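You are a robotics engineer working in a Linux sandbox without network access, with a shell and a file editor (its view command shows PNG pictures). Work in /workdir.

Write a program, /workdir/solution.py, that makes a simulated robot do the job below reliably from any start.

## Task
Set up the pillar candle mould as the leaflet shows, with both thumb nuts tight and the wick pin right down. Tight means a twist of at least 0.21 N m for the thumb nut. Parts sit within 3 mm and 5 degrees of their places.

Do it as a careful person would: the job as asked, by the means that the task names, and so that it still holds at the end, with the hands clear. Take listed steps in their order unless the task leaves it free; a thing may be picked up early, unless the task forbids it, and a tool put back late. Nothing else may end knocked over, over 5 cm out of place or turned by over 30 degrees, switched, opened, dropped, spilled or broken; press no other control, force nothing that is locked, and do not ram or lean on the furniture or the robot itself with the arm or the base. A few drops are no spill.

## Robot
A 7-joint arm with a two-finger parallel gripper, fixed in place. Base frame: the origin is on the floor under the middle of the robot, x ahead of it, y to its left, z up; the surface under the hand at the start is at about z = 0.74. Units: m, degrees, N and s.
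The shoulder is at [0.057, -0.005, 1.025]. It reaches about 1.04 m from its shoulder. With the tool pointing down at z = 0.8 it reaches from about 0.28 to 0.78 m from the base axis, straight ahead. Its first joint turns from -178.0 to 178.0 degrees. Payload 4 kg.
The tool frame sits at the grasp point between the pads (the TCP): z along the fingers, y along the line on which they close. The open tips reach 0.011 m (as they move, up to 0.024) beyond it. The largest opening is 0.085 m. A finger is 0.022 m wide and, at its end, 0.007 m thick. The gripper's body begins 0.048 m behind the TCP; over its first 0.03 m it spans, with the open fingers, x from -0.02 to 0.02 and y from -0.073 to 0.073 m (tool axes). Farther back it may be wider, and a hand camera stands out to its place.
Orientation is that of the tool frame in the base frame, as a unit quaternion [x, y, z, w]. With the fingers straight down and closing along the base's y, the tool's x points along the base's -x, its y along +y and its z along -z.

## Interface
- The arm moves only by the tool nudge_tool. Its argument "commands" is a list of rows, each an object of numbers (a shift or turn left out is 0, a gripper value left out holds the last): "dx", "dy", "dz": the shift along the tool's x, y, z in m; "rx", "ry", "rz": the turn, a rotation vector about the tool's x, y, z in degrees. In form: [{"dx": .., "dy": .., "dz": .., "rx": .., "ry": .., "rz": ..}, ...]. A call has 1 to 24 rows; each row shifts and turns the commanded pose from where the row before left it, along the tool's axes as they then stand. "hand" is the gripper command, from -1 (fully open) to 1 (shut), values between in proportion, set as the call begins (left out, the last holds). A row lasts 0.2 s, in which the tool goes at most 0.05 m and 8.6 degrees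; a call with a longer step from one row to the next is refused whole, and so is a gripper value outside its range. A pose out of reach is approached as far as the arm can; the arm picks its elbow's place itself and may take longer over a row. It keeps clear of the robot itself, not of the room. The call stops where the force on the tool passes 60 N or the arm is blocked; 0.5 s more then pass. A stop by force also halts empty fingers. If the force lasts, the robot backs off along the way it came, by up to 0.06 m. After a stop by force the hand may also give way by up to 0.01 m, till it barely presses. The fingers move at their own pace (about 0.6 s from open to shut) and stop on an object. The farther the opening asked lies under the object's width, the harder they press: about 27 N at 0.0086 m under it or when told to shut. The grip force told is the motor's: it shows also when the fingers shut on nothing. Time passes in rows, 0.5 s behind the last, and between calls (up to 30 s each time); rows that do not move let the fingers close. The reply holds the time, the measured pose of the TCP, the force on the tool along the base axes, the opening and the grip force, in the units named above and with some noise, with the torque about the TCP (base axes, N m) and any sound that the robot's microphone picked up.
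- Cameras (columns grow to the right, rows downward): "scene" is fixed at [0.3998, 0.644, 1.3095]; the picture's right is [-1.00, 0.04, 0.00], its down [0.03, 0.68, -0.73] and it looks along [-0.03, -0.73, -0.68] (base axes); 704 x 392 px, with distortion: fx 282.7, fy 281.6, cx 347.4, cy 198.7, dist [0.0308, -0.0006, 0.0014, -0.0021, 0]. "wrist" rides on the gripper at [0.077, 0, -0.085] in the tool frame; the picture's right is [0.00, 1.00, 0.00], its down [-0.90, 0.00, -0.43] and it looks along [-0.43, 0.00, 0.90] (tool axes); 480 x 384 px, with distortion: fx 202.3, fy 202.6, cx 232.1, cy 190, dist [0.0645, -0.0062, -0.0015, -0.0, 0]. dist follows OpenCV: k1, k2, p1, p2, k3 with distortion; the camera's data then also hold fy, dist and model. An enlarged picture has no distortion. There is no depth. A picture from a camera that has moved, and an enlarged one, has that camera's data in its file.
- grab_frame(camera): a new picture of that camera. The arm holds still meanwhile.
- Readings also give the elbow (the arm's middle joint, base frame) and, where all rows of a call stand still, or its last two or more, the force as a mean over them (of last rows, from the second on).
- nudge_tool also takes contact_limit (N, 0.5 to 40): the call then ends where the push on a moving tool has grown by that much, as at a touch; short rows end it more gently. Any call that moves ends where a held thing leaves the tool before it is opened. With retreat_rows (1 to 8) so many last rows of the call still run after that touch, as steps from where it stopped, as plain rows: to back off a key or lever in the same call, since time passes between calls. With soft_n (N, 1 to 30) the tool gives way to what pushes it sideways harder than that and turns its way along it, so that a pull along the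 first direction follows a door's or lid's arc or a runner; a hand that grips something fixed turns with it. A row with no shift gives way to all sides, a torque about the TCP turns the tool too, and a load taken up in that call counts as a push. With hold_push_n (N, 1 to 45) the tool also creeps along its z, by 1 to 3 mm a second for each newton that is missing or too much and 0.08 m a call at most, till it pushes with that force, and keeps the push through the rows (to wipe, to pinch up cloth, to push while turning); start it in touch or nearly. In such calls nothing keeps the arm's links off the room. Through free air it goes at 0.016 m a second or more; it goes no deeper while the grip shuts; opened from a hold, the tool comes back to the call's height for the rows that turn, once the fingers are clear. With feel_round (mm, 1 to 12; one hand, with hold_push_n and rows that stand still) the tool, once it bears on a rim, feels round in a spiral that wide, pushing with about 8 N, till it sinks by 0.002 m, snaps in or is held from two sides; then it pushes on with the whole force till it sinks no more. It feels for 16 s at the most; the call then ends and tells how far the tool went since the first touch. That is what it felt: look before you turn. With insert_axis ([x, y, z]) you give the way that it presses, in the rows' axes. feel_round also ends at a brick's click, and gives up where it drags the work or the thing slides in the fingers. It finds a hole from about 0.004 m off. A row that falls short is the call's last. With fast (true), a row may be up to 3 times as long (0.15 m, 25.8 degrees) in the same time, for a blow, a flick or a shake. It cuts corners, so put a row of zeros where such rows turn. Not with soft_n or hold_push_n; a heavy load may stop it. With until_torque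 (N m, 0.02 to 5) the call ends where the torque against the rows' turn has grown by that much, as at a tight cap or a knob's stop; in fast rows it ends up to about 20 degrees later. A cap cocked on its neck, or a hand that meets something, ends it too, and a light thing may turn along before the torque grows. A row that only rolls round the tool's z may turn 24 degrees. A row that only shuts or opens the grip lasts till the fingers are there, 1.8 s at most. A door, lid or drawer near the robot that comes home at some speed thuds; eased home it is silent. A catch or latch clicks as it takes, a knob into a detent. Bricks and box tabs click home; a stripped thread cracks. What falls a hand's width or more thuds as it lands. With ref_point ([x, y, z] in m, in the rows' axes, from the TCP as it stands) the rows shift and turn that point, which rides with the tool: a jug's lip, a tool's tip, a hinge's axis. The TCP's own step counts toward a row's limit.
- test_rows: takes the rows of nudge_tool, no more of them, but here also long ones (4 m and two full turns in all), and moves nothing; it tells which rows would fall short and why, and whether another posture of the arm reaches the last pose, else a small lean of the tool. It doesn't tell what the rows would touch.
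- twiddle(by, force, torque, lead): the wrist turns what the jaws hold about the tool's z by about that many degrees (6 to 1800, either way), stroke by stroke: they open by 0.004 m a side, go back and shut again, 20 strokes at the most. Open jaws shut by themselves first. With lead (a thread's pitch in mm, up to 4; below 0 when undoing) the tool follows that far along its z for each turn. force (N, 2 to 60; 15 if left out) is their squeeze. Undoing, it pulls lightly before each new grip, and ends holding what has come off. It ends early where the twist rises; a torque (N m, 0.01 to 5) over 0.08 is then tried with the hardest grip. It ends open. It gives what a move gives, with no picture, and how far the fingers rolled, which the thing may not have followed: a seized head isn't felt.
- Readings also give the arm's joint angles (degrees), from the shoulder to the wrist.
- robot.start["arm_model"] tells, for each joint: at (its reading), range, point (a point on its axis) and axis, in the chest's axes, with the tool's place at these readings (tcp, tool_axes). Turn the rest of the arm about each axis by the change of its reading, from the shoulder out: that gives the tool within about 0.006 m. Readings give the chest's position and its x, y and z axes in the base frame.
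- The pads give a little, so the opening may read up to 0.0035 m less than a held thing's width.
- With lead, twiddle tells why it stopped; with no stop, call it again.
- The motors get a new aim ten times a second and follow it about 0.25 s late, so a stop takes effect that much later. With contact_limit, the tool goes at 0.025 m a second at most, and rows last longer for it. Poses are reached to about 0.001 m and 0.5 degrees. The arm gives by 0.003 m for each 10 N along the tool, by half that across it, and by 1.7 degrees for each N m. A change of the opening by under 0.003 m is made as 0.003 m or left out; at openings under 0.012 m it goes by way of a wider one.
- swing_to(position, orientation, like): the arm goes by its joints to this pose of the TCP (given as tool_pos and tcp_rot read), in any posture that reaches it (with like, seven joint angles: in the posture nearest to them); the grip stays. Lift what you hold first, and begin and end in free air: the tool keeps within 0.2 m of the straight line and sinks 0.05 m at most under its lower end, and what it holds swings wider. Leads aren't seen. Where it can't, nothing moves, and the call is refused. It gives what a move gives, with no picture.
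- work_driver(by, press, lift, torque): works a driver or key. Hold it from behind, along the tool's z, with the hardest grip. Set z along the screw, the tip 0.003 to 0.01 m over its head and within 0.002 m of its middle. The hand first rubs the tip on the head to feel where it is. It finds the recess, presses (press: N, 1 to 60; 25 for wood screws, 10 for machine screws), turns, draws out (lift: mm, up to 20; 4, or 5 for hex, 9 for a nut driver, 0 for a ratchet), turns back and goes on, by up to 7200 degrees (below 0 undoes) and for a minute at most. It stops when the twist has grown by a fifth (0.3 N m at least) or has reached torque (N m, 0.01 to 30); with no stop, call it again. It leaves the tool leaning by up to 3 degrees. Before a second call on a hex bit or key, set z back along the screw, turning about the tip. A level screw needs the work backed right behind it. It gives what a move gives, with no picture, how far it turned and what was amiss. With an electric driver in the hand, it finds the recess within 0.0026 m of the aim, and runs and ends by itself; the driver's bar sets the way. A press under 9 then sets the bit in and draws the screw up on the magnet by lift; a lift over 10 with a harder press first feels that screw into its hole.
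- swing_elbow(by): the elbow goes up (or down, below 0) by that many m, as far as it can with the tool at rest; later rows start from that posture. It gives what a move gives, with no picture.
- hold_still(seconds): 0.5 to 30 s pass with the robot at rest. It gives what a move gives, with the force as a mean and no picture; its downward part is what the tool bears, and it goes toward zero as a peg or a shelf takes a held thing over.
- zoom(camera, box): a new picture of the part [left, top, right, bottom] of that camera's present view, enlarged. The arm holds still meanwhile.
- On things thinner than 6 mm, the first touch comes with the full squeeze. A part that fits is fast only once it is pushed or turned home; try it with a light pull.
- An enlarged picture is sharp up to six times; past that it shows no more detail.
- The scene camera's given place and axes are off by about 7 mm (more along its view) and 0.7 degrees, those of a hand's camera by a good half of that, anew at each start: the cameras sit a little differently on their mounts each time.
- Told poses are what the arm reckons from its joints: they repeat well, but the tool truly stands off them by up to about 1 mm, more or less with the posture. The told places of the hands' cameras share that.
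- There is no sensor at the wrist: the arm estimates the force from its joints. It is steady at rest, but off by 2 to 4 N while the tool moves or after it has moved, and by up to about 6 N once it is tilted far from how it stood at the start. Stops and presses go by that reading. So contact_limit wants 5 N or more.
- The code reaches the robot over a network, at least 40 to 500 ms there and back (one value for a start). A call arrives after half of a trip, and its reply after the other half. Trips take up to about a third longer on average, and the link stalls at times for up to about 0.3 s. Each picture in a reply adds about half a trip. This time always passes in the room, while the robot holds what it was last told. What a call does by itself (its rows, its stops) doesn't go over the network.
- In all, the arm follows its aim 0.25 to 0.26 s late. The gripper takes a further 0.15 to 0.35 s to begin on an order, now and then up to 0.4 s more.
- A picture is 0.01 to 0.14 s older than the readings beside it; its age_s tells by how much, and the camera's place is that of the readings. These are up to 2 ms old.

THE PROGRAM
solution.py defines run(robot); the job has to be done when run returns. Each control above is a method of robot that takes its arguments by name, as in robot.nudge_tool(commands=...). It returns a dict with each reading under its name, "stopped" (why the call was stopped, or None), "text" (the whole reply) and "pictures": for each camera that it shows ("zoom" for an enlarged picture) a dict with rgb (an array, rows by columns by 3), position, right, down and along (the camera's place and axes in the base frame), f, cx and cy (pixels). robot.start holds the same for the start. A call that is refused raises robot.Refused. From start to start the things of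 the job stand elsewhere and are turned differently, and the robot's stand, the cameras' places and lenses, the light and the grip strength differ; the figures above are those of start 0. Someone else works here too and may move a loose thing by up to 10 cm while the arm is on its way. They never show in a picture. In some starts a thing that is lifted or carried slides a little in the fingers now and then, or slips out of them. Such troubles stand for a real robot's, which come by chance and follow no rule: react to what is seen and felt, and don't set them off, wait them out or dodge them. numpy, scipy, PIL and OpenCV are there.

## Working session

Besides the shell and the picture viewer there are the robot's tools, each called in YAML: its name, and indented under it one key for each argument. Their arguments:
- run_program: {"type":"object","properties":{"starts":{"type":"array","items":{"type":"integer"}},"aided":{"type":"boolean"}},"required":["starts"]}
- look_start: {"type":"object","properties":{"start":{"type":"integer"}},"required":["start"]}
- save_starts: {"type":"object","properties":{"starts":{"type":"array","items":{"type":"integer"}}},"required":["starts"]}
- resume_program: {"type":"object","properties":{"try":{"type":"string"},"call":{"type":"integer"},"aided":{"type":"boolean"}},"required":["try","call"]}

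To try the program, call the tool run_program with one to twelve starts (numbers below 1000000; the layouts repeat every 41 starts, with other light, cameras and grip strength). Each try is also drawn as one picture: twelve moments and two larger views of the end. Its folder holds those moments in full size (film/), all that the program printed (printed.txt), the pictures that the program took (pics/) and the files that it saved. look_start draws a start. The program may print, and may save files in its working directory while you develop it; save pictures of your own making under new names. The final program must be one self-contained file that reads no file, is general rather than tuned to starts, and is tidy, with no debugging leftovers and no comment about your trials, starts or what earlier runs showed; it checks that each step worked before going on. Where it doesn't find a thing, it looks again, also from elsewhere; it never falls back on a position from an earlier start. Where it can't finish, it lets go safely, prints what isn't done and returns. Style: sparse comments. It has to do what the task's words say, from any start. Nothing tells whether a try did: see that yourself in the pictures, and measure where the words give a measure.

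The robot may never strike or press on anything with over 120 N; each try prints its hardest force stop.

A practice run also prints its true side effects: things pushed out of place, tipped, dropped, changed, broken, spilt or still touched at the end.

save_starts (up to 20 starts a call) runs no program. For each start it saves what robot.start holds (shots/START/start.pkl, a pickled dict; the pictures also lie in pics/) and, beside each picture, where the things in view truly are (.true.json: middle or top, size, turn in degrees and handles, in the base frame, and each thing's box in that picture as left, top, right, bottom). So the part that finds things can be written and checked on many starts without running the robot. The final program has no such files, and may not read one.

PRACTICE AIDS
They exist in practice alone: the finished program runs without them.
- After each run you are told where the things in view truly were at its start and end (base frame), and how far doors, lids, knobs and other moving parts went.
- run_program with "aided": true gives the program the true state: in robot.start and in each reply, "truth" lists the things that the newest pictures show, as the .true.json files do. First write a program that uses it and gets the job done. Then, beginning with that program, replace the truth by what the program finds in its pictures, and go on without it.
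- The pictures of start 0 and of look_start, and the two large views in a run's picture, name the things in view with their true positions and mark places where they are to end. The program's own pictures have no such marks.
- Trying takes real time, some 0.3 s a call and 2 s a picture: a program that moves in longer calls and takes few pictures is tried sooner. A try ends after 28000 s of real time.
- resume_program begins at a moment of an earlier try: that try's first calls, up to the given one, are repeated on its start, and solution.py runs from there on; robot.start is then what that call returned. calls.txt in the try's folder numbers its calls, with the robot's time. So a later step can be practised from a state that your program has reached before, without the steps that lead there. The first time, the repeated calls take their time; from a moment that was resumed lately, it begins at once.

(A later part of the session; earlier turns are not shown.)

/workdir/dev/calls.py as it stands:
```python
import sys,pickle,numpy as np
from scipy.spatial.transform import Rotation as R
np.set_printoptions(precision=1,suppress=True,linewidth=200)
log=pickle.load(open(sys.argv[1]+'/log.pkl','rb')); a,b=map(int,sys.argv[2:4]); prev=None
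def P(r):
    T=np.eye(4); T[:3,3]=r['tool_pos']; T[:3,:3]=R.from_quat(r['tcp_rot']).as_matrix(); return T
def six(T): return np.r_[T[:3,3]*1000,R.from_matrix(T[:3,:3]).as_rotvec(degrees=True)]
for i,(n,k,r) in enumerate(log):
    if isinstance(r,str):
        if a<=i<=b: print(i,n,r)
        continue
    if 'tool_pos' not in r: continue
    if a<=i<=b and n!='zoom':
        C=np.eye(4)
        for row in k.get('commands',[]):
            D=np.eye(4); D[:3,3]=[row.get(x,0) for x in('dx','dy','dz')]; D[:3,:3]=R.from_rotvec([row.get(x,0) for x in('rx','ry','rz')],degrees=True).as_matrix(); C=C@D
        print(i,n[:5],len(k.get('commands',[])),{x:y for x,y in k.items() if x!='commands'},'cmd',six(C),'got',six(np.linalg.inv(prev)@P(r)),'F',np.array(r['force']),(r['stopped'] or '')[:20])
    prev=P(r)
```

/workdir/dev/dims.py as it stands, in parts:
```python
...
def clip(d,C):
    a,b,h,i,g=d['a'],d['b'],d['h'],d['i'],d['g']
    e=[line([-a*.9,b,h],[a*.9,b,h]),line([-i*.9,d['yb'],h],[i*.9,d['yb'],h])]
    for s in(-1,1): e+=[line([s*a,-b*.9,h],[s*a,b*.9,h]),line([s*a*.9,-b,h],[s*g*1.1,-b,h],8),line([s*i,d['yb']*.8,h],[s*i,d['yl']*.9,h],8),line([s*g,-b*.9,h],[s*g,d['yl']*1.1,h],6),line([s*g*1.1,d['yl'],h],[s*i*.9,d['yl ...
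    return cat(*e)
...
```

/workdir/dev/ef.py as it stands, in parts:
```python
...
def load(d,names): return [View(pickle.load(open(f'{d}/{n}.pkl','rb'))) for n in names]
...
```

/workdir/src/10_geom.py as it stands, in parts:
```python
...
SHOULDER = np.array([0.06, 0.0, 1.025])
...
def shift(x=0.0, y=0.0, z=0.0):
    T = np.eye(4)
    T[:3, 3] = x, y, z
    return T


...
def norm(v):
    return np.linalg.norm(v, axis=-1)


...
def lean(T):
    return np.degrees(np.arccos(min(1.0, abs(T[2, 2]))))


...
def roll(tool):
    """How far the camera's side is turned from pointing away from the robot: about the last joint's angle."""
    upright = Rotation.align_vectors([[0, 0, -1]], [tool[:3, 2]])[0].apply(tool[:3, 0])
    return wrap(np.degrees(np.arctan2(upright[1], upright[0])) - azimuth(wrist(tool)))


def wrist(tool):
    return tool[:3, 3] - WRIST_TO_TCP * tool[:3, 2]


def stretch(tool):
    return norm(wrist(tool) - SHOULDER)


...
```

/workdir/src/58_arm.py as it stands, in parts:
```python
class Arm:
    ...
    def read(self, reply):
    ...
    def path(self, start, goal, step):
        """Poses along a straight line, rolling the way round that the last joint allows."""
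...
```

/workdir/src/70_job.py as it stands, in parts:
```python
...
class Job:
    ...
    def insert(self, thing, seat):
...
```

```bash
cd /workdir && cat runs/014_start1/printed.txt | cut -c1-200 | head -300
```

```text
#0 == checkpoint
#32 calibration [-0.4 -2.9 -2.5 6.4 2.6 -2.1] 0.917 <545.6 119.2 740.0|0.0 0.0 167.3>
#32 match plug 0.699 0.878 <384.9 359.8 740.0|0.0 0.0 0.0>
#32 match plug 0.109 0.271 <401.0 357.0 740.0|0.0 0.0 0.0>
#32 match collar 0.617 0.881 <357.9 149.7 740.0|0.0 0.0 0.0>
#32 match collar 0.112 0.314 <365.6 161.1 740.0|0.0 0.0 0.0>
#32 match nut 0.858 0.86 <341.0 -16.9 740.0|0.0 0.0 0.0>
#32 match nut 0.547 0.911 <539.0 -47.4 740.0|0.0 0.0 0.0>
#32 match nut 0.206 0.349 <923.8 382.9 740.0|0.0 0.0 0.0>
#32 match nut 0.175 0.254 <341.0 146.2 740.0|0.0 0.0 0.0>
#32 match nut 0.547 0.911 <539.0 -47.4 740.0|0.0 0.0 0.0>
#32 match nut 0.206 0.349 <923.8 382.9 740.0|0.0 0.0 0.0>
#32 match nut 0.175 0.254 <341.0 146.2 740.0|0.0 0.0 0.0>
#32 match block 0.748 0.858 <681.2 -129.0 740.0|0.0 0.0 76.4>
#32 match block 0.3 0.389 <676.8 -147.3 740.0|0.0 0.0 76.7>
#32 match block 0.206 0.405 <685.2 -112.8 740.0|0.0 0.0 76.2>
#32 match block 0.165 0.4 <670.5 -126.5 740.0|0.0 0.0 76.4>
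#32 match pin 1 0.874 <681.2 -129.0 746.2|-0.8 1.3 76.4>
#32 match clip 0.34 0.79 <531.3 5.5 740.0|0.0 0.0 -97.8>
#32 match clip 0.253 0.84 <588.8 -76.3 740.0|0.0 0.0 -73.3>
#32 match clip 0.253 0.84 <588.8 -76.3 740.0|0.0 0.0 -73.3>
#32 match bridge 0.785 0.868 <424.0 154.4 740.0|0.0 0.0 86.4>
#32 match bridge 0.418 0.468 <776.9 -412.6 740.0|0.0 0.0 90.1>
#32 match bridge 0.413 0.293 <771.0 -391.6 740.0|0.0 0.0 90.1>
#32 match bridge 0.395 0.456 <776.9 -374.0 740.0|0.0 0.0 90.0>
#32 match half 0.77 0.826 <503.7 261.0 740.0|0.0 0.0 106.6>
#32 match half 0.735 0.729 <489.2 371.5 740.0|0.0 0.0 -69.2>
#32 match half 0.381 0.289 <480.3 228.3 740.0|0.0 0.0 -178.1>
#32 match half 0.346 0.22 <833.1 331.3 740.0|0.0 0.0 -55.1>
#32 match half 0.735 0.729 <489.2 371.5 740.0|0.0 0.0 -69.2>
#32 match half 0.381 0.274 <479.9 228.2 740.0|0.0 0.0 -178.6>
#32 match half 0.346 0.22 <833.1 331.3 740.0|0.0 0.0 -55.1>
#32 == checkpoint
#32 plan plug 3.48
#35 o1 see plug q0.87 n175 d <-0.3 -0.3 0.0|0.0 0.0 0.0>
#37 o2 see plug q0.85 n181 d <0.4 0.2 0.0|0.0 0.0 0.0>
#39 down [-0.4 -0.4 0.3]mm [1.2 0.1 -0.4]
#40 grip 0.0455 [1.0 -0.7 2.6]
#41 == checkpoint
#43 o3 see plug q0.43 n162 d <-0.6 1.3 2.4|-0.7 0.0 -0.0>
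#44 o4 see plug q0.46 n162 d <-0.6 0.8 2.5|-0.2 -0.2 -0.0>
#45 o5 see foot q0.92 n424 d <0.1 0.1 0.4|0.0 0.0 -0.0>
#47 o6 see plug q0.53 n162 d <-0.7 0.1 0.9|0.0 -0.5 0.0>
#48 o7 see plug q0.61 n159 d <-1.0 -0.0 1.2|0.1 -0.5 0.0>
#49 settle [0.6 0.1 3.0]mm
#50 settle [0.3 0.5 2.0]mm
#51 settle [0.6 0.2 -0.3]mm
#52 settle [0.5 0.2 -0.2]mm
#53 settle [-0.6 -0.2 -0.0]mm
#54 settle [-0.6 -0.2 -0.0]mm
#55 in 8 [-0.0 0.6 -0.0]mm [-0.5 0.8 5.4]
#58 o8 see plug q0.78 n180 d <1.3 -0.3 0.6|0.1 -3.4 -0.0>
#58 seated plug <1.3 -0.3 0.6|0.1 -3.4 -0.0>
#58 == checkpoint
#63 stopped stopped in row 1: the force on the tool changed by as much as was asked; the commanded pos
#63 pressed -1.02 [-0.1 0.2 4.3]
#65 == checkpoint
#65 plan half 0
#69 o9 see half q0.87 n254 d <-0.3 -0.5 0.0|0.0 0.0 -0.1>
#71 o10 see half q0.88 n277 d <0.1 0.1 0.0|0.0 0.0 0.2>
#73 down [-0.5 -0.3 0.1]mm [0.4 -0.6 -0.4]
#74 grip 0.0056 [0.4 -0.5 -0.2]
#75 == checkpoint
#77 o11 see half q0.82 n213 d <0.1 0.4 0.2|0.2 -0.2 -2.2>
#78 o12 see foot q0.80 n312 d <0.3 0.7 -1.0|0.0 0.0 0.1>
#80 o13 see half q0.87 n211 d <-0.1 -0.1 0.2|-0.1 -0.1 -0.5>
#83 settle [0.5 0.8 2.8]mm
#84 settle [-0.1 0.2 1.3]mm
#85 settle [0.1 -0.3 0.7]mm
#86 settle [-0.1 -0.1 0.6]mm
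#88 settle [0.5 -0.3 3.5]mm
#89 settle [0.5 -0.2 1.6]mm
#90 settle [-0.4 0.1 -0.1]mm
#91 settle [-0.4 0.1 -0.1]mm
#92 settle [0.1 -0.2 -0.3]mm
#93 in 8 [0.6 -0.1 0.6]mm [3.6 1.2 7.1]
#94 firm [0.8 0.1 0.6]mm [1.9 0.8 12.9]
#99 o14 see half q0.89 n240 d <0.8 0.0 0.2|0.0 0.0 -0.0>
#99 seated half <0.8 0.0 0.2|0.0 0.0 -0.0>
#99 == checkpoint
#99 plan half 0.841
#103 o15 see half q0.91 n239 d <0.5 0.7 0.0|0.0 0.0 -0.1>
#105 o16 see half q0.89 n207 d <-0.6 -0.1 0.0|0.0 0.0 -0.0>
#107 down [0.2 0.5 0.9]mm [0.7 0.6 0.1]
#108 grip 0.0056 [1.0 0.8 -0.4]
#109 == checkpoint
#111 o17 see half q0.88 n150 d <-0.4 -1.5 0.6|-0.1 -0.2 2.2>
#112 o18 see foot q0.84 n365 d <-0.5 -0.4 -0.0|0.0 0.0 -0.0>
#114 o19 see half q0.83 n150 d <0.2 0.5 0.4|-0.1 0.1 0.2>
#117 settle [0.6 0.2 3.2]mm
#118 settle [0.4 0.2 1.7]mm
#119 settle [0.1 0.1 0.4]mm
#121 settle [-0.4 0.1 3.3]mm
#122 settle [-0.6 -0.2 2.0]mm
#123 settle [-0.3 -0.1 0.2]mm
#124 stopped stopped in row 3: the force on the tool changed by as much as was asked; the commanded pos
#124 in 8 [0.1 0.3 0.7]mm [0.8 -0.6 0.3]
#125 stopped stopped in row 7: the force on the tool changed by as much as was asked; the commanded pos
#125 firm [0.1 0.4 0.7]mm [0.3 0.4 0.2]
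#128 o20 see half q0.57 n110 d <-0.7 1.0 -1.5|-0.4 -0.5 -2.9>
#128 seated half <-0.7 1.0 -1.5|-0.4 -0.5 -2.9>
#128 == checkpoint
#130 o21 see foot q0.95 n270 d <0.0 -0.5 0.6|0.0 0.0 -0.1>
#131 o22 see half q0.89 n179 d <0.0 -0.4 -0.0|0.0 0.0 0.2>
#131 misfit half <0.8 -0.4 0.2|0.0 0.0 0.2>
#131 == checkpoint
#133 o23 see foot q0.95 n282 d <-0.0 -0.2 0.2|0.0 0.0 -0.0>
#134 o24 see half q0.83 n165 d <1.4 -1.5 0.0|0.0 0.0 3.2>
#134 misfit half <0.6 -0.5 -1.5|-0.4 -0.5 0.2>
#134 == checkpoint
#134 plan clip 2.84
#137 o25 see clip q0.86 n110 d <-0.1 -0.4 0.0|0.0 0.0 1.0>
#139 o26 see clip q0.74 n119 d <0.1 0.2 0.0|0.0 0.0 0.2>
#141 down [0.3 -0.2 0.8]mm [0.8 -0.4 -0.2]
#142 grip 0.0182 [1.2 0.1 0.5]
#143 == checkpoint
#145 o27 see clip q0.72 n90 d <0.0 -0.1 0.2|1.0 0.5 0.0>
#146 o28 see foot q0.82 n377 d <-0.1 0.2 0.1|0.0 0.0 0.1>
#147 o29 see half q0.92 n109 d <-0.3 -0.2 -0.0|0.0 0.0 0.2>
#147 o30 see half q0.91 n108 d <0.8 -0.4 -0.0|0.0 0.0 0.1>
#149 o31 see clip q0.68 n90 d <-0.1 -0.3 -0.1|0.5 0.0 0.1>
#150 settle [-0.2 0.3 1.9]mm
#151 settle [0.6 -0.2 0.7]mm
#152 settle [-0.4 0.3 -0.1]mm
#153 settle [-0.3 0.4 -0.0]mm
#154 settle [0.6 -0.3 -0.2]mm
#155 settle [-0.4 -0.0 -0.1]mm
#157 stopped stopped in row 21: the force on the tool changed by as much as was asked; the commanded po
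#157 in 8 [1.5 -1.3 0.2]mm [1.3 -0.3 0.9]
#158 firm [1.6 -1.1 0.2]mm [0.2 -2.1 10.9]
#163 o32 see clip q0.69 n109 d <2.7 0.2 1.5|0.0 0.3 -0.1>
#163 seated clip <2.7 0.2 1.5|0.0 0.3 -0.1>
#163 == checkpoint
#163 plan clip 3.68
#167 o33 see clip q0.87 n108 d <-0.0 -0.2 0.0|0.0 0.0 0.8>
#169 o34 see clip q0.75 n119 d <0.0 -0.2 0.0|0.0 0.0 0.2>
#171 down [0.1 0.1 0.4]mm [1.3 -0.2 0.6]
#172 grip 0.0182 [1.6 -0.2 0.4]
#173 == checkpoint
#175 o35 see clip q0.65 n94 d <0.9 0.9 1.0|-0.2 1.0 -0.0>
#176 o36 see foot q0.82 n378 d <0.4 0.2 -0.2|0.0 0.0 0.0>
#177 o37 see half q0.80 n120 d <-0.6 0.0 0.0|0.0 0.0 -1.5>
#177 o38 see half q0.84 n112 d <0.8 0.1 -0.0|0.0 0.0 -1.3>
#179 o39 see clip q0.61 n102 d <-0.5 0.3 0.4|0.5 0.0 0.2>
#180 o40 see clip q0.72 n103 d <-1.8 0.3 1.6|0.1 0.5 0.0>
#181 settle [0.4 -0.4 2.8]mm
#182 settle [-0.4 0.4 1.7]mm
#183 settle [0.5 -0.3 -0.7]mm
#184 settle [0.3 -0.0 -0.2]mm
#186 in 8 [0.1 -0.3 -2.2]mm [1.7 3.6 3.7]
#187 firm [0.2 -0.2 -2.2]mm [1.5 3.1 9.2]
#192 o41 see clip q0.76 n102 d <-0.4 0.8 1.6|0.3 -0.1 0.1>
#192 seated clip <-0.4 0.8 1.6|0.3 -0.1 0.1>
#192 == checkpoint
#194 o42 see foot q0.93 n273 d <-0.1 -0.2 -0.0|0.0 0.0 -0.0>
#195 o43 see clip q0.77 n62 d <-0.1 -0.5 0.0|-0.0 0.0 -0.0>
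#195 misfit clip <-0.5 0.3 1.6|0.3 -0.1 0.1>
#195 == checkpoint
#197 o44 see foot q0.95 n263 d <-0.3 -0.1 -0.0|0.0 0.0 0.0>
#198 o45 see clip q0.80 n35 d <-2.8 -0.9 -0.0|0.0 0.0 0.8>
#198 misfit clip <-0.2 -0.8 1.5|0.0 0.3 0.7>
#198 == checkpoint
#198 plan collar 3.78
#201 o46 see collar q0.94 n277 d <-0.5 -0.0 0.0|0.0 0.0 0.0>
#203 o47 see collar q0.78 n281 d <0.0 0.0 0.0|0.0 0.0 0.0>
#205 down [-0.3 -0.4 0.9]mm [1.1 -0.4 0.9]
#206 grip 0.0568 [0.7 -0.1 0.7]
#207 == checkpoint
#209 o48 see collar q0.83 n250 d <-0.1 -0.0 1.3|0.2 -0.1 -0.0>
#210 o49 see foot q0.84 n289 d <0.3 -0.0 -0.2|0.0 0.0 -0.6>
#211 o50 see half q0.95 n91 d <0.0 0.2 -0.0|0.0 0.0 0.5>
#211 o51 see half q0.90 n150 d <0.4 -0.2 -0.0|0.0 0.0 0.5>
#213 o52 see collar q0.85 n243 d <0.0 -0.0 -0.1|-0.1 -0.0 -0.0>
#214 settle [0.4 -0.3 2.6]mm
#215 settle [-0.8 0.4 1.9]mm
#216 settle [0.2 -0.5 -0.4]mm
#217 settle [0.1 -0.4 0.0]mm
#218 settle [0.1 -0.4 -0.1]mm
#219 settle [-0.1 1.3 -0.3]mm
#220 in 8 [0.1 0.3 0.4]mm [0.9 -0.3 4.9]
#221 firm [0.3 0.3 0.4]mm [-0.1 0.2 10.4]
#226 o53 see collar q0.90 n278 d <0.4 -0.7 0.2|0.1 0.1 0.0>
#226 seated collar <0.4 -0.7 0.2|0.1 0.1 0.0>
#226 == checkpoint
#226 plan bridge 4
#230 o54 see bridge q0.95 n407 d <0.2 0.1 0.0|0.0 0.0 0.1>
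#232 o55 see bridge q0.77 n290 d <0.3 0.0 0.0|0.0 0.0 -0.1>
#234 down [-0.4 0.1 0.9]mm [1.2 -0.7 0.8]
#235 grip 0.0152 [0.9 -0.5 0.5]
#236 == checkpoint
#238 o56 see bridge q0.89 n225 d <-1.1 0.2 0.8|0.2 -1.0 0.1>
#239 o57 see foot q0.84 n205 d <0.0 -0.0 -0.0|0.0 0.0 -0.2>
#241 o58 see bridge q0.89 n223 d <0.1 -0.5 -0.0|0.1 0.0 -0.1>
#242 settle [-0.5 0.3 2.4]mm
#243 settle [0.6 -0.2 1.1]mm
#244 settle [0.0 0.3 0.1]mm
#245 in 8 [0.8 0.2 0.5]mm [-0.1 -0.8 5.6]
#248 o59 see bridge q0.85 n300 d <0.2 0.1 -0.4|-0.1 0.3 0.9>
#248 seated bridge <0.2 0.1 -0.4|-0.1 0.3 0.9>
#248 == checkpoint
#248 plan nut 0
#251 o60 see nut q0.99 n122 d <-0.5 0.0 0.0|0.0 0.0 0.0>
#253 o61 see nut q1.00 n121 d <0.2 -0.0 0.0|0.0 0.0 0.0>
#255 down [0.1 -0.3 0.7]mm [2.0 0.3 0.8]
#256 grip 0.0297 [1.9 0.0 0.7]
#257 == checkpoint
#259 o62 see nut q0.93 n108 d <0.4 0.9 0.9|-0.0 0.3 -0.0>
#260 o63 see foot q0.79 n255 d <-0.3 -0.4 0.3|0.0 0.0 1.2>
#262 o64 see nut q0.93 n106 d <0.1 0.4 0.4|-0.0 0.1 0.0>
#263 settle [0.4 0.1 2.1]mm
#264 settle [0.2 0.1 0.8]mm
#265 settle [0.2 0.1 0.5]mm
#266 in 8 [-0.6 -0.4 -0.3]mm [-1.6 -2.0 6.1]
#266 == checkpoint
#268 o65 see nut q0.89 n121 d <-0.0 0.4 0.6|0.0 0.0 -0.0>
#268 twiddle {'by': 1800} None 810 6 slack 4.86 [1.3 -0.2 30.1]mm
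#270 o66 see nut q0.89 n121 d <-0.1 -0.2 0.0|0.0 0.0 -0.0>
#270 twiddle {'by': np.float64(1292.3999999999683)} None 900 6 slack 1.78 [1.6 -0.2 30.8]mm
#272 o67 see nut q0.91 n120 d <0.9 0.1 -0.0|-0.0 0.0 -0.0>
#272 twiddle {'by': np.float64(392.39999999996826)} None 392 4 slack 0.402 [1.4 0.5 31.3]mm
#272 == checkpoint
#272 plan nut 0
#276 o68 see nut q0.99 n122 d <-0.7 0.6 0.0|0.0 0.0 0.0>
#278 o69 see nut q0.96 n121 d <0.3 -0.2 0.0|0.0 0.0 0.0>
#280 down [0.2 0.3 1.4]mm [1.2 -0.8 0.1]
#281 grip 0.0297 [1.4 -1.1 0.1]
#282 == checkpoint
#284 o70 see nut q0.92 n108 d <0.6 0.9 1.1|0.3 0.1 0.0>
#285 o71 see foot q0.90 n235 d <0.1 0.7 0.1|0.0 0.0 -0.4>
#287 o72 see nut q0.91 n107 d <-0.3 0.3 0.2|0.0 0.0 0.0>
#288 settle [-0.2 0.3 2.7]mm
#289 settle [0.6 -0.5 1.5]mm
#290 settle [-0.1 -0.3 0.3]mm
#291 in 8 [-0.2 0.2 0.0]mm [-0.3 -0.9 6.0]
#291 == checkpoint
#293 o73 see nut q0.86 n118 d <-0.3 0.6 0.3|-0.0 0.0 0.0>
#293 twiddle {'by': 1800} None 840 6 slack 4.66 [1.4 -0.7 31.6]mm
#295 o74 see nut q0.90 n118 d <-0.0 -0.0 -0.2|0.0 0.0 0.0>
#295 twiddle {'by': np.float64(1262.4)} None 900 6 slack 1.32 [1.4 -0.8 33.6]mm
#299 o75 see nut q0.95 n122 d <0.6 -0.5 -0.0|0.0 0.0 0.0>
#301 o76 see nut q0.98 n122 d <-0.0 0.1 0.0|0.0 0.0 0.0>
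#303 down [-0.7 -0.0 0.9]mm [-0.4 0.4 0.3]
#305 o77 see nut q0.97 n119 d <-0.0 0.1 -0.2|0.0 0.0 0.0>
#305 twiddle {'by': np.float64(362.4000000000001)} None 362 4 slack -0.133 [0.7 0.6 30.2]mm
#305 == checkpoint
#307 o78 see nut q0.88 n119 d <-0.4 -0.2 -0.3|0.0 0.0 0.0>
#307 twiddle {'by': 720, 'torque': 0.29} the twist at the wrist rose to the torque asked for 95 3 slack -0.274 [1.4 -0.1 30.4]mm
#307 == checkpoint
#311 o79 see nut q0.89 n122 d <-1.0 0.5 0.0|-0.0 0.0 -0.0>
#313 o80 see nut q0.95 n122 d <-0.2 -0.4 0.0|-0.0 0.0 -0.0>
#315 down [0.2 -0.0 0.6]mm [1.5 -0.2 -1.3]
#317 o81 see nut q0.92 n121 d <0.0 0.2 -0.3|-0.0 0.0 -0.0>
#317 twiddle {'by': 720, 'torque': 0.29} the twist at the wrist rose to the torque asked for 32 2 slack -0.0338 [0.4 0.4 30.5]mm
#317 == checkpoint
#317 plan pin 3.28
#321 o82 see pin q0.82 n160 d <0.2 -0.4 0.0|0.1 0.7 0.0>
#323 o83 see pin q0.75 n165 d <0.2 -0.1 -0.0|0.0 0.1 0.0>
#325 down [0.7 0.2 1.1]mm [0.2 0.0 -0.5]
#326 grip 0.0182 [0.2 0.4 -0.2]
#327 == checkpoint
#329 o84 see pin q0.81 n138 d <-0.6 -0.1 1.7|-0.2 0.0 -0.0>
#330 o85 see foot q0.98 n269 d <-0.4 -0.3 0.2|0.0 0.0 0.0>
#331 o86 see bridge q0.79 n275 d <0.1 0.1 0.0|0.0 0.0 0.0>
#333 o87 see pin q0.83 n139 d <-0.4 -0.2 0.5|-0.1 -0.1 0.0>
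#334 settle [-0.9 -0.4 2.7]mm
#335 settle [0.0 0.7 1.5]mm
#336 settle [-0.2 -0.5 -0.1]mm
#337 settle [0.2 -0.4 -0.1]mm
#338 settle [0.2 -0.4 -0.1]mm
#339 settle [0.1 1.3 0.0]mm
#342 in 8 [0.0 0.0 -1.0]mm [-0.1 -1.3 4.0]
#345 o88 see pin q0.91 n155 d <-0.0 0.0 -1.0|-0.1 0.2 -0.0>
#345 seated pin <-0.4 -0.2 -1.0|-0.1 0.2 -0.0>
#345 == checkpoint
#349 stopped stopped in row 24: the force on the tool changed by as much as was asked; the commanded po
#349 pressed -1.13 [-0.2 -1.9 0.3]
#351 == checkpoint
The mould is set up.
```

View /workdir/start0/pics/000_scene.png

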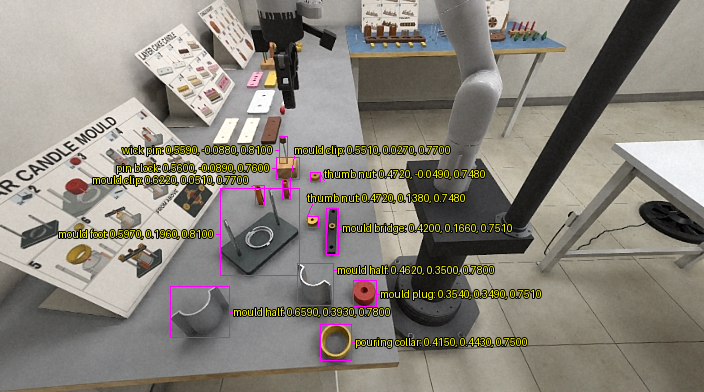

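```bash
cd /workdir && for s in 2 4 8; do echo "=== $s"; grep -v "match\|settle\|checkpoint" runs/014_start$s/printed.txt | cut -c1-130 | tail -n 62; done
```

```text
=== 2
#138 o22 see half q0.96 n162 d <-0.2 -0.0 0.0|0.0 0.0 -4.5>
#138 misfit half <0.0 0.4 -0.1|-0.1 0.1 -0.2>
#140 o23 see foot q0.94 n263 d <-0.2 0.2 0.0|0.0 0.0 0.0>
#141 o24 see half q0.93 n187 d <0.6 0.1 0.0|0.0 0.0 -0.4>
#141 misfit half <0.7 -0.2 0.2|0.0 -0.0 -0.1>
#141 plan clip 3.29
#144 o25 see clip q0.83 n108 d <-0.1 0.2 0.0|0.0 0.0 0.0>
#146 o26 see clip q0.79 n118 d <-0.0 0.1 0.0|0.0 0.0 0.2>
#148 down [-0.2 0.2 -0.3]mm [0.4 -1.3 -2.6]
#149 grip 0.018 [0.5 -1.1 -2.4]
#152 o27 see clip q0.73 n101 d <-0.2 -0.9 0.8|-0.3 0.7 0.2>
#153 o28 see foot q0.91 n376 d <-0.2 -0.4 0.1|0.0 0.0 0.0>
#154 o29 see half q0.94 n107 d <-0.0 0.4 -0.0|0.0 0.0 -0.1>
#154 o30 see half q0.94 n110 d <0.7 -0.2 -0.0|0.0 0.0 -0.2>
#156 o31 see clip q0.68 n93 d <0.1 0.2 -0.7|-0.6 -0.6 -0.3>
#161 stopped stopped in row 21: the force on the tool changed by as much as was asked; the commanded po
#161 in 8 [0.1 1.0 -0.3]mm [-0.3 -0.9 -0.2]
#162 firm [0.2 1.0 -0.3]mm [-2.7 -0.4 10.0]
#167 o32 see clip q0.80 n99 d <-1.4 1.6 0.9|-0.2 -0.1 -0.6>
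#167 seated clip <-1.4 1.6 0.9|-0.2 -0.1 -0.6>
#167 plan clip 9.82
#171 o33 see clip q0.86 n128 d <0.3 0.8 0.0|0.0 0.0 -0.1>
#173 o34 see clip q0.85 n112 d <-0.0 -0.3 0.0|0.0 0.0 -0.1>
#175 down [0.3 -0.7 0.6]mm [-1.3 0.4 0.2]
#176 grip 0.018 [-1.4 0.1 0.2]
Traceback (most recent call last):
  File "solution.py", line 1649, in run
    try: _run(rec)
         ~~~~^^^^^
  File "solution.py", line 1618, in run
    job.assemble()
    ~~~~~~~~~~~~^^
  File "solution.py", line 1600, in assemble
    if not self.next_step():
           ~~~~~~~~~~~~~~^^
  File "solution.py", line 1573, in next_step
    return self.follow_leaflet()
           ~~~~~~~~~~~~~~~~~~~^^
  File "solution.py", line 1582, in follow_leaflet
    self.fit_held()
    ~~~~~~~~~~~~~^^
  File "solution.py", line 1457, in fit_held
    arm.travel(pulled_in(arm.aloft(goal @ arm.grasp.tool)))
    ~~~~~~~~~~^^^^^^^^^^^^^^^^^^^^^^^^^^^^^^^^^^^^^^^^^^^^^
  File "solution.py", line 1009, in travel
    stopped = self.follow(poses)
  File "solution.py", line 970, in follow
    stopped = self.read(self.robot.nudge_tool(commands=rows, **options))['stopped']
                        ~~~~~~~~~~~~~~~~~~~~~^^^^^^^^^^^^^^^^^^^^^^^^^^
  File "solution.py", line 1636, in f
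    try: rep=getattr(s._r,name)(**kw)
             ~~~~~~~~~~~~~~~~~~^^^^^^
Refused: row 1 steps farther than a row can; nothing moved
=== 4
#237 stopped stopped in row 5: the force on the tool changed by as much as was asked; the commanded pos
#237 in 8 [0.3 -0.7 86.3]mm [0.1 0.4 0.1]
#238 felt [1.7 -0.7 86.4]mm [-3.1 0.6 8.0] None
#243 o55 see clip q0.74 n91 d <-0.3 -0.3 0.3|0.1 -0.2 0.0>
#244 o56 see foot q0.84 n362 d <-0.1 0.1 0.3|-0.0 0.0 -0.0>
#245 o57 see half q0.79 n102 d <-0.7 -0.3 0.0|0.0 0.0 1.6>
#245 o58 see half q0.76 n102 d <1.0 0.7 0.0|0.0 0.0 1.7>
#247 o59 see clip q0.70 n88 d <-0.5 0.3 -0.2|-0.1 0.3 -0.1>
#252 stopped stopped in row 5: the force on the tool changed by as much as was asked; the commanded pos
#252 in 8 [0.5 -0.5 85.9]mm [-1.0 0.4 1.2]
#253 felt [0.2 -0.4 85.8]mm [-0.7 -0.2 8.1] None
#258 o60 see clip q0.76 n91 d <-0.1 -0.1 0.5|0.1 -0.3 0.1>
#259 o61 see foot q0.86 n361 d <0.1 -0.2 0.0|-0.0 0.0 0.0>
#260 o62 see half q0.75 n99 d <-0.7 -1.1 0.0|0.0 0.0 1.7>
#260 o63 see half q0.75 n94 d <1.1 0.7 -0.0|0.0 0.0 1.7>
#262 o64 see clip q0.81 n90 d <0.0 -0.1 0.2|-0.2 0.1 0.0>
#266 stopped stopped in row 5: the force on the tool changed by as much as was asked; the commanded pos
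#266 in 8 [0.5 -0.5 85.2]mm [0.0 0.4 -0.5]
#267 felt [1.1 0.7 84.9]mm [-1.1 -0.3 7.3] None
Trying again: the clip does not go into its seat.
#271 SETBACK the clip does not go into its seat
#273 o65 see clip q0.79 n90 d <0.1 0.2 0.5|0.2 0.2 -0.0>
#274 o66 see foot q0.85 n359 d <0.0 0.2 -0.0|-0.0 0.0 0.0>
#275 o67 see half q0.74 n100 d <-0.4 -1.2 -0.0|0.0 0.0 1.8>
#275 o68 see half q0.76 n102 d <0.9 0.8 -0.0|0.0 0.0 1.6>
#277 o69 see clip q0.81 n91 d <-0.2 -0.1 -0.1|-0.1 -0.1 -0.1>
#282 in 8 [0.2 -0.0 1.0]mm [-2.4 0.4 7.7]
#283 firm [0.3 -0.0 1.0]mm [-3.4 0.3 10.7]
#288 o70 see clip q0.78 n97 d <-2.1 -1.1 1.6|0.4 -0.1 0.2>
#288 seated clip <-2.1 -1.1 1.6|0.4 -0.1 0.2>
#288 plan clip 6.9
#292 o71 see clip q0.82 n110 d <1.3 -0.2 0.0|0.0 0.0 0.0>
#294 o72 see clip q0.72 n117 d <-0.4 -0.3 0.0|0.0 0.0 0.1>
#296 down [0.2 0.6 0.5]mm [0.4 0.3 0.3]
#297 grip 0.018 [0.4 0.3 0.3]
#300 o73 see clip q0.73 n91 d <0.7 0.2 0.4|-1.0 0.5 -0.0>
#301 o74 see foot q0.75 n357 d <-0.9 -0.3 -0.0|-0.0 0.0 0.3>
#302 o75 see half q0.86 n106 d <-0.5 -0.7 0.0|0.0 0.0 1.6>
#302 o76 see half q0.88 n97 d <0.8 0.5 0.0|0.0 0.0 1.5>
#304 o77 see clip q0.71 n90 d <-0.4 -0.0 -0.0|-0.2 0.2 -0.1>
#309 in 8 [-2.0 0.8 0.1]mm [-2.5 0.3 5.3]
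#310 firm [-1.9 0.8 0.1]mm [-4.0 0.0 9.1]
#316 o78 see clip q0.71 n96 d <-2.3 0.7 1.8|0.3 0.2 -0.1>
#316 seated clip <-2.3 0.7 1.8|0.3 0.2 -0.1>
#318 o79 see foot q0.86 n256 d <0.7 -0.0 0.1|0.0 0.0 -0.1>
#319 o80 see clip q0.79 n43 d <0.2 -0.7 0.0|0.0 0.0 0.7>
#319 misfit clip <-2.1 0.0 1.8|0.3 0.2 0.6>
#322 o81 see clip q0.78 n90 d <0.4 0.7 -0.0|0.0 0.0 -0.6>
#324 o82 see clip q0.74 n98 d <-0.2 0.2 0.0|-0.0 0.0 -0.0>
#326 down [-0.1 0.2 0.1]mm [-0.7 -0.4 0.8]
#327 grip 0.018 [-0.6 -0.4 1.0]
#331 o83 see foot q0.83 n258 d <-0.0 0.1 0.2|0.0 0.0 -0.0>
#332 o84 see clip q0.68 n39 d <-0.4 -0.8 0.0|0.0 0.0 0.2>
#332 misfit clip <-0.4 -0.8 0.0|-0.0 0.0 0.2>
#334 o85 see foot q0.83 n256 d <-0.1 0.1 0.1|-0.0 0.0 0.0>
#335 o86 see clip q0.82 n45 d <-0.2 0.5 0.0|-0.0 0.0 0.1>
#335 misfit clip <-2.3 -0.6 1.6|0.4 -0.1 0.3>
#338 o87 see clip q0.85 n32 d <0.1 -0.3 -0.0|0.0 0.0 -0.1>
#340 o88 see clip q0.00 n0 d <0.0 -0.0 -0.0|-0.0 0.0 0.0>
Trying again: the clip is not where it was.
#340 SETBACK the clip is not where it was
Stopped: not found: clip.
=== 8
#58 o6 see foot q0.64 n483 d <1.6 -3.6 0.0|0.0 0.0 -1.3>
#58 plan plug 4.32
#61 o7 see plug q0.89 n173 d <-0.3 -0.3 0.0|0.0 0.0 0.0>
#63 o8 see plug q0.79 n179 d <-0.3 0.3 0.0|0.0 0.0 0.0>
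#65 down [-0.3 -0.2 1.2]mm [0.7 -0.2 1.5]
#66 grip 0.0451 [0.5 -0.2 3.5]
#69 o9 see plug q0.56 n159 d <-0.5 -0.4 2.2|0.1 -0.3 -0.0>
#70 o10 see plug q0.70 n159 d <-0.9 -0.3 2.8|0.2 -0.5 0.0>
#71 o11 see foot q0.82 n364 d <-0.6 0.6 -1.4|0.0 0.0 0.8>
#73 o12 see plug q0.59 n157 d <0.2 0.5 1.1|-0.4 -0.2 -0.0>
#74 o13 see plug q0.67 n159 d <0.7 0.5 0.8|-0.4 0.2 -0.0>
#78 in 8 [0.1 -0.1 -1.1]mm [-1.8 -0.1 3.6]
#81 o14 see plug q0.86 n180 d <1.0 0.2 0.0|0.6 -1.5 -0.0>
#81 seated plug <1.0 0.2 0.0|0.6 -1.5 -0.0>
#86 pressed -3.07 [-7.3 -3.7 32.3]
#88 stopped stopped in row 1: the held thing left the tool; the commanded pose is now the measured one
#88 plan half 2.71
#92 o15 see half q0.90 n235 d <-0.6 -0.4 -0.0|0.0 0.0 0.0>
#94 o16 see half q0.82 n254 d <-0.2 0.0 0.0|0.0 0.0 0.2>
#96 down [0.2 0.2 1.4]mm [-1.0 -0.7 0.6]
#97 grip 0.0064 [-1.1 -0.8 0.6]
#100 o17 see half q0.90 n194 d <0.8 1.6 1.7|0.9 -0.1 0.6>
#101 o18 see foot q0.91 n322 d <0.3 0.2 -0.7|0.0 0.0 -0.1>
#103 o19 see half q0.89 n193 d <-0.9 -0.4 -0.1|0.3 -0.4 0.2>
#116 in 8 [0.4 0.3 -1.2]mm [-1.1 0.1 4.0]
#117 firm [0.4 0.3 -1.2]mm [-2.0 -0.8 7.7]
#122 o20 see half q0.88 n231 d <-0.1 0.5 -1.4|-0.1 -0.3 0.2>
#122 seated half <-0.1 0.5 -1.4|-0.1 -0.3 0.2>
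#122 plan half 4.84
#126 o21 see half q0.82 n215 d <-0.1 -0.8 0.0|0.0 0.0 0.1>
#128 o22 see half q0.85 n155 d <0.4 0.0 -0.0|0.0 0.0 0.2>
#130 down [0.3 0.1 0.1]mm [-1.1 -0.1 1.6]
#131 grip 0.0064 [-1.3 0.0 1.7]
#135 o23 see half q0.89 n123 d <1.2 -0.9 0.4|-1.3 0.5 1.1>
#136 o24 see foot q0.77 n297 d <0.1 0.0 -0.8|-0.0 0.0 -0.0>
#138 o25 see half q0.86 n123 d <-0.3 -0.0 0.3|-0.2 0.2 0.1>
#151 in 8 [0.1 0.8 -0.6]mm [-0.8 0.2 4.1]
#152 firm [0.3 0.8 -0.6]mm [-2.4 -0.3 7.8]
#157 o26 see half q0.94 n118 d <0.2 -0.9 0.1|-0.0 0.0 0.3>
#157 seated half <0.2 -0.9 0.1|-0.0 0.0 0.3>
#159 o27 see foot q0.92 n255 d <-0.2 0.1 -0.0|-0.0 0.0 0.0>
#160 o28 see half q0.85 n163 d <1.0 -0.3 0.0|0.0 0.0 -0.2>
#160 misfit half <0.9 0.3 -1.4|-0.1 -0.3 0.0>
#162 o29 see foot q0.92 n245 d <-0.0 0.2 -0.1|0.0 0.0 -0.0>
#163 o30 see half q0.90 n163 d <0.1 0.1 0.0|0.0 0.0 0.0>
#163 misfit half <0.2 -0.8 0.1|-0.0 0.0 0.3>
#163 plan clip 4.72
#167 o31 see clip q0.82 n110 d <0.4 -0.5 0.0|0.0 0.0 -0.4>
#169 o32 see clip q0.68 n133 d <0.2 -0.0 0.0|0.0 0.0 0.1>
#171 down [-0.1 0.3 1.1]mm [-0.5 -0.1 1.8]
#172 grip 0.0179 [-0.8 0.1 1.2]
#176 o33 see clip q0.66 n108 d <0.9 0.6 0.4|-0.5 0.2 -0.0>
#177 o34 see foot q0.90 n299 d <-0.2 -0.2 0.1|-0.0 0.0 0.0>
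#178 o35 see half q0.91 n178 d <0.3 -0.8 0.0|0.0 0.0 0.3>
#178 o36 see half q0.85 n177 d <0.4 0.5 -0.0|0.0 0.0 0.0>
#180 o37 see clip q0.69 n105 d <0.2 -0.3 0.3|-0.0 -0.3 -0.2>
#185 in 8 [0.1 1.4 0.5]mm [-3.2 1.0 8.0]
#186 firm [0.3 1.6 0.4]mm [-4.6 0.6 12.1]
#192 o38 see clip q0.00 n0 d <0.0 0.0 0.0|-0.0 0.0 0.0>
Trying again: the clip is not where it was.
#192 SETBACK the clip is not where it was
Stopped: not found: clip.
```

```bash
cd /workdir && ls runs/014_start4 | head -30; ls runs/014_start4/pics | head -5; cat dev/rp.py; python3 - <<'E'
import pickle
log=pickle.load(open('/workdir/runs/014_start1/log.pkl','rb'))
print(log[0][2].keys())
print(log[0][2]['arm_model'])
for n,k,r in log[1:]:
    if n=='twiddle': print(r['text']); break
for n,k,r in log[1:]:
    if n=='zoom': print(r.keys(), r['pictures']); break
E
```

```text
calls.txt
film
film.png
fits.pkl
log.pkl
o001.jpg
o002.jpg
o003.jpg
o004.jpg
o005.jpg
o006.jpg
o007.jpg
o008.jpg
o009.jpg
o010.jpg
o011.jpg
o012.jpg
o013.jpg
o014.jpg
o015.jpg
o016.jpg
o017.jpg
o018.jpg
o019.jpg
o020.jpg
o021.jpg
o022.jpg
o023.jpg
o024.jpg
o025.jpg
000_scene.json
000_scene.png
000_wrist.json
000_wrist.png
003_zoom.json
import pickle,cv2,json,glob,numpy as np,sys,os
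def loadlog(d):
    log=pickle.load(open(d+'/log.pkl','rb'))
    files=sorted((f for f in glob.glob(d+'/pics/*.png') if int(os.path.basename(f).split('_')[0])>0),key=lambda f:int(os.path.basename(f).split('_')[0]))
    k=0
    for i,(name,kw,rep) in enumerate(log):
        if isinstance(rep,str): continue
        for c,p in rep['pictures'].items():
            if i==0: p['file']=f'{d}/pics/000_{c}.png'
            elif k<len(files): p['file']=files[k]; k+=1
    return log
def rgb(p):
    p=dict(p); p['rgb']=cv2.imread(p['file'])[:,:,::-1].copy(); return p
def pics(log): return [rgb(p) for n,k,r in log[1:] if not isinstance(r,str) for p in r['pictures'].values()]
def truth(s):
    t={}
    for c in('scene','wrist'):
        for th in json.load(open(f'/workdir/shots/{s%41}/pics/000_{c}.true.json'))['things']: t[(th['name'],tuple(th['centre']))]=th
    return list(t.values())
dict_keys(['stopped', 'text', 'time_s', 'tool_pos', 'tcp_rot', 'force', 'torque', 'gripper_width', 'finger_force', 'joint angles', 'elbow', 'chest position', 'chest axes', 'pictures', 'arm_model'])
{'at': [-7.26, 27.78, 37.51, 75.9, -16.64, 81.7, -136.16], 'range': [[-175.0, 175.0], [-126.0, 126.0], [-175.0, 175.0], [2.0, 145.0], [-175.0, 175.0], [-117.0, 117.0], [-175.0, 175.0]], 'point': [[0.06, 0.0, -0.1284], [0.0593, -0.0053, 0.0], [0.1558, -0.024, 0.1861], [0.2571, -0.0318, 0.3705], [0.4098, -0.1703, 0.3389], [0.4855, -0.2428, 0.3237], [0.4857, -0.2429, 0.1563]], 'axis': [[0.0, 0.0, 1.0], [0.1263, 0.992, 0.0], [-0.4623, 0.0589, -0.8848], [0.6346, 0.7188, -0.2838], [-0.7133, 0.6861, 0.143], [0.6932, 0.7207, -0.0004], [-0.0007, 0.0012, 1.0]], 'slides': [False, False, False, False, False, False, False], 'tcp': [0.4858, -0.2431, 0.0142], 'tool_axes': [[-1.0, 0.0007, -0.0007], [0.0007, 1.0, -0.0012], [0.0007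, -0.0012, -1.0]]}
time_s: 413.5
tool_pos: [0.6054, 0.1063, 0.9007]
tcp_rot: [-0.024, 1.0, -0.001, 0.003]
force: [1.3, -0.1, -0.2]
mean force: [1.23, -0.11, -0.27]
torque: [-0.08, 0.23, -0.02]
gripper_width: 0.0446
finger_force: 0.0
joint angles: [33.8, 44.9, 43.6, 76.9, -31.1, 69.9, -165.6]
elbow: [0.314, 0.1608, 1.32]
chest position: [0.0002, -0.0001, 1.0247]
chest axes: [[1.0, 0.0, 0.0], [0.0, 1.0, 0.0], [0.0, 0.0, 1.0]]
fingers rolled: 810.0
strokes: 6
dict_keys(['stopped', 'text', '1.95 times; it has an f, cx and cy of its own', 'pictures']) {'zoom': {'position': array([0.4147, 0.4635, 1.1043]), 'right': array([-0.5035, -0.864 , -0.0061]), 'down': array([-0.7813,  0.4523,  0.4301]), 'along': array([-0.3689,  0.2213, -0.9028]), 'f': 395.3, 'cx': 429.2, 'cy': 335.1, 'age_s': 0.016}}
```

```bash
cd /workdir && cat > dev/t2.py <<'E'
import sys,pickle,glob; sys.path.insert(0,'/workdir/dev')
exec(open('/workdir/src/10_geom.py').read())
def forearm(tool):
    arm = wrist(tool) - SHOULDER; d=min(norm(arm),0.735)
    a=np.arccos(np.clip((d*d+0.3143**2-0.4208**2)/(2*d*0.3143),-1,1))
    pitch=np.arctan2(arm[2],norm(arm[:2]))-a
    return np.r_[np.cos(pitch)*arm[:2]/norm(arm[:2]),np.sin(pitch)]
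out=[]
for d in glob.glob('/workdir/runs/014_*')+glob.glob('/workdir/runs/01[0-3]_*'):
    try: log=pickle.load(open(d+'/log.pkl','rb'))
    except: continue
    for i,(n,k,r) in enumerate(log):
        if isinstance(r,str) or 'tool_pos' not in r: continue
        T=shift(*r['tool_pos']); T[:3,:3]=Rotation.from_quat(r['tcp_rot']).as_matrix()
        b=np.degrees(np.arccos(forearm(T)@T[:3,2])); j=r['joint angles']
        out.append((b,j[5],j[2],j[4],j[6],stretch(T),lean(T),roll(T)))
out=np.array(out); np.set_printoptions(precision=2,suppress=True,linewidth=160)
o=out[np.argsort(-out[:,1])]; print(o[:150:6]); print((out[:,1]-out[:,0]).min(),(out[:,1]-out[:,0]).max()); print(abs(out[:,2:5]).max(0))
E
python3 dev/t2.py; python3 dev/calls.py runs/014_start2 176 182
```

```text
[[ 117.38  117.5     0.5    -3.2    -4.1     0.69   39.5    -3.9 ]
 [ 104.91  105.     -2.9    -0.5    -5.      0.68   40.09   -4.07]
 [  94.65   95.2    11.1    -8.3  -102.4     0.7     0.11 -105.82]
 [  93.36   93.6     8.1    -7.4    41.4     0.72    1.02   39.53]
 [  89.8    92.     32.8   -28.1  -135.2     0.71    4.98 -143.3 ]
 [  90.3    90.5    -2.6     2.2    35.9     0.71    0.26   36.56]
 [  88.79   89.     -7.4     6.6    30.4     0.71    0.11   32.27]
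 [  87.4    88.5   -21.7    13.7    66.3     0.65    0.16   74.27]
 [  85.89   88.     31.4   -19.8   -78.2     0.65    0.11  -90.03]
 [  82.87   87.7    43.3   -31.4  -127.1     0.66    0.11 -143.61]
 [  85.91   87.3    22.4   -14.2   -81.4     0.65    0.16  -90.  ]
 [  86.15   87.     19.    -12.    -82.6     0.66    0.16  -89.7 ]
 [  86.03   86.8    18.2   -11.5   -82.9     0.65    0.    -89.81]
 [  86.48   86.6    -0.9     0.2    90.      0.66    0.51   90.13]
 [  86.45   86.4     1.5    -0.5    90.1     0.66    0.58   89.32]
 [  85.84   86.3    11.     -7.1   -85.5     0.65    0.16  -89.77]
 [  86.     86.1    -5.3     3.9   -10.9     0.68    0.57   -9.19]
 [  85.58   85.8     0.4    -0.1    90.3     0.65    0.26   90.  ]
 [  85.47   85.6     3.9    -2.4   -88.7     0.65    0.41  -90.37]
 [  85.05   85.2     7.4    -6.9    41.4     0.71    1.28   39.11]
 [  83.59   84.7   -33.     11.7    79.6     0.58    0.23   90.  ]
 [  75.45   83.7    51.6   -40.7  -114.6     0.65    0.41 -136.09]
 [  76.48   83.5    48.5   -37.5  -115.7     0.65    0.11 -135.8 ]
 [  74.78   82.9    51.7   -40.5  -114.3     0.65    0.36 -136.  ]
 [  75.01   82.6    49.4   -39.   -115.9     0.65    0.47 -136.53]]
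-0.5017443578488496 10.437780787200253
[ 63.1  40.7 175.5]
176 nudge 1 {'hand': 1.0} cmd [0. 0. 0. 0. 0. 0.] got [-0.   0.  -0.  -0.1  0.  -0.1] F [-1.4  0.1  0.2] 
177 nudge 2 {} cmd [-6.4 -0.  -7.7 -0.   0.   0. ] got [-6.1 -0.  -7.5  0.   0.2  0.1] F [-1.6  0.9 -0.4] 
178 nudge 24 {} cmd [-159.3 -134.6  -58.5  -82.1    0.1  -98. ] got [-68.4  -0.2 -82.7   0.2   0.4  -0.2] F [1.  0.6 0.4] 
179 nudge_tool row 1 steps farther than a row can; nothing moved
```

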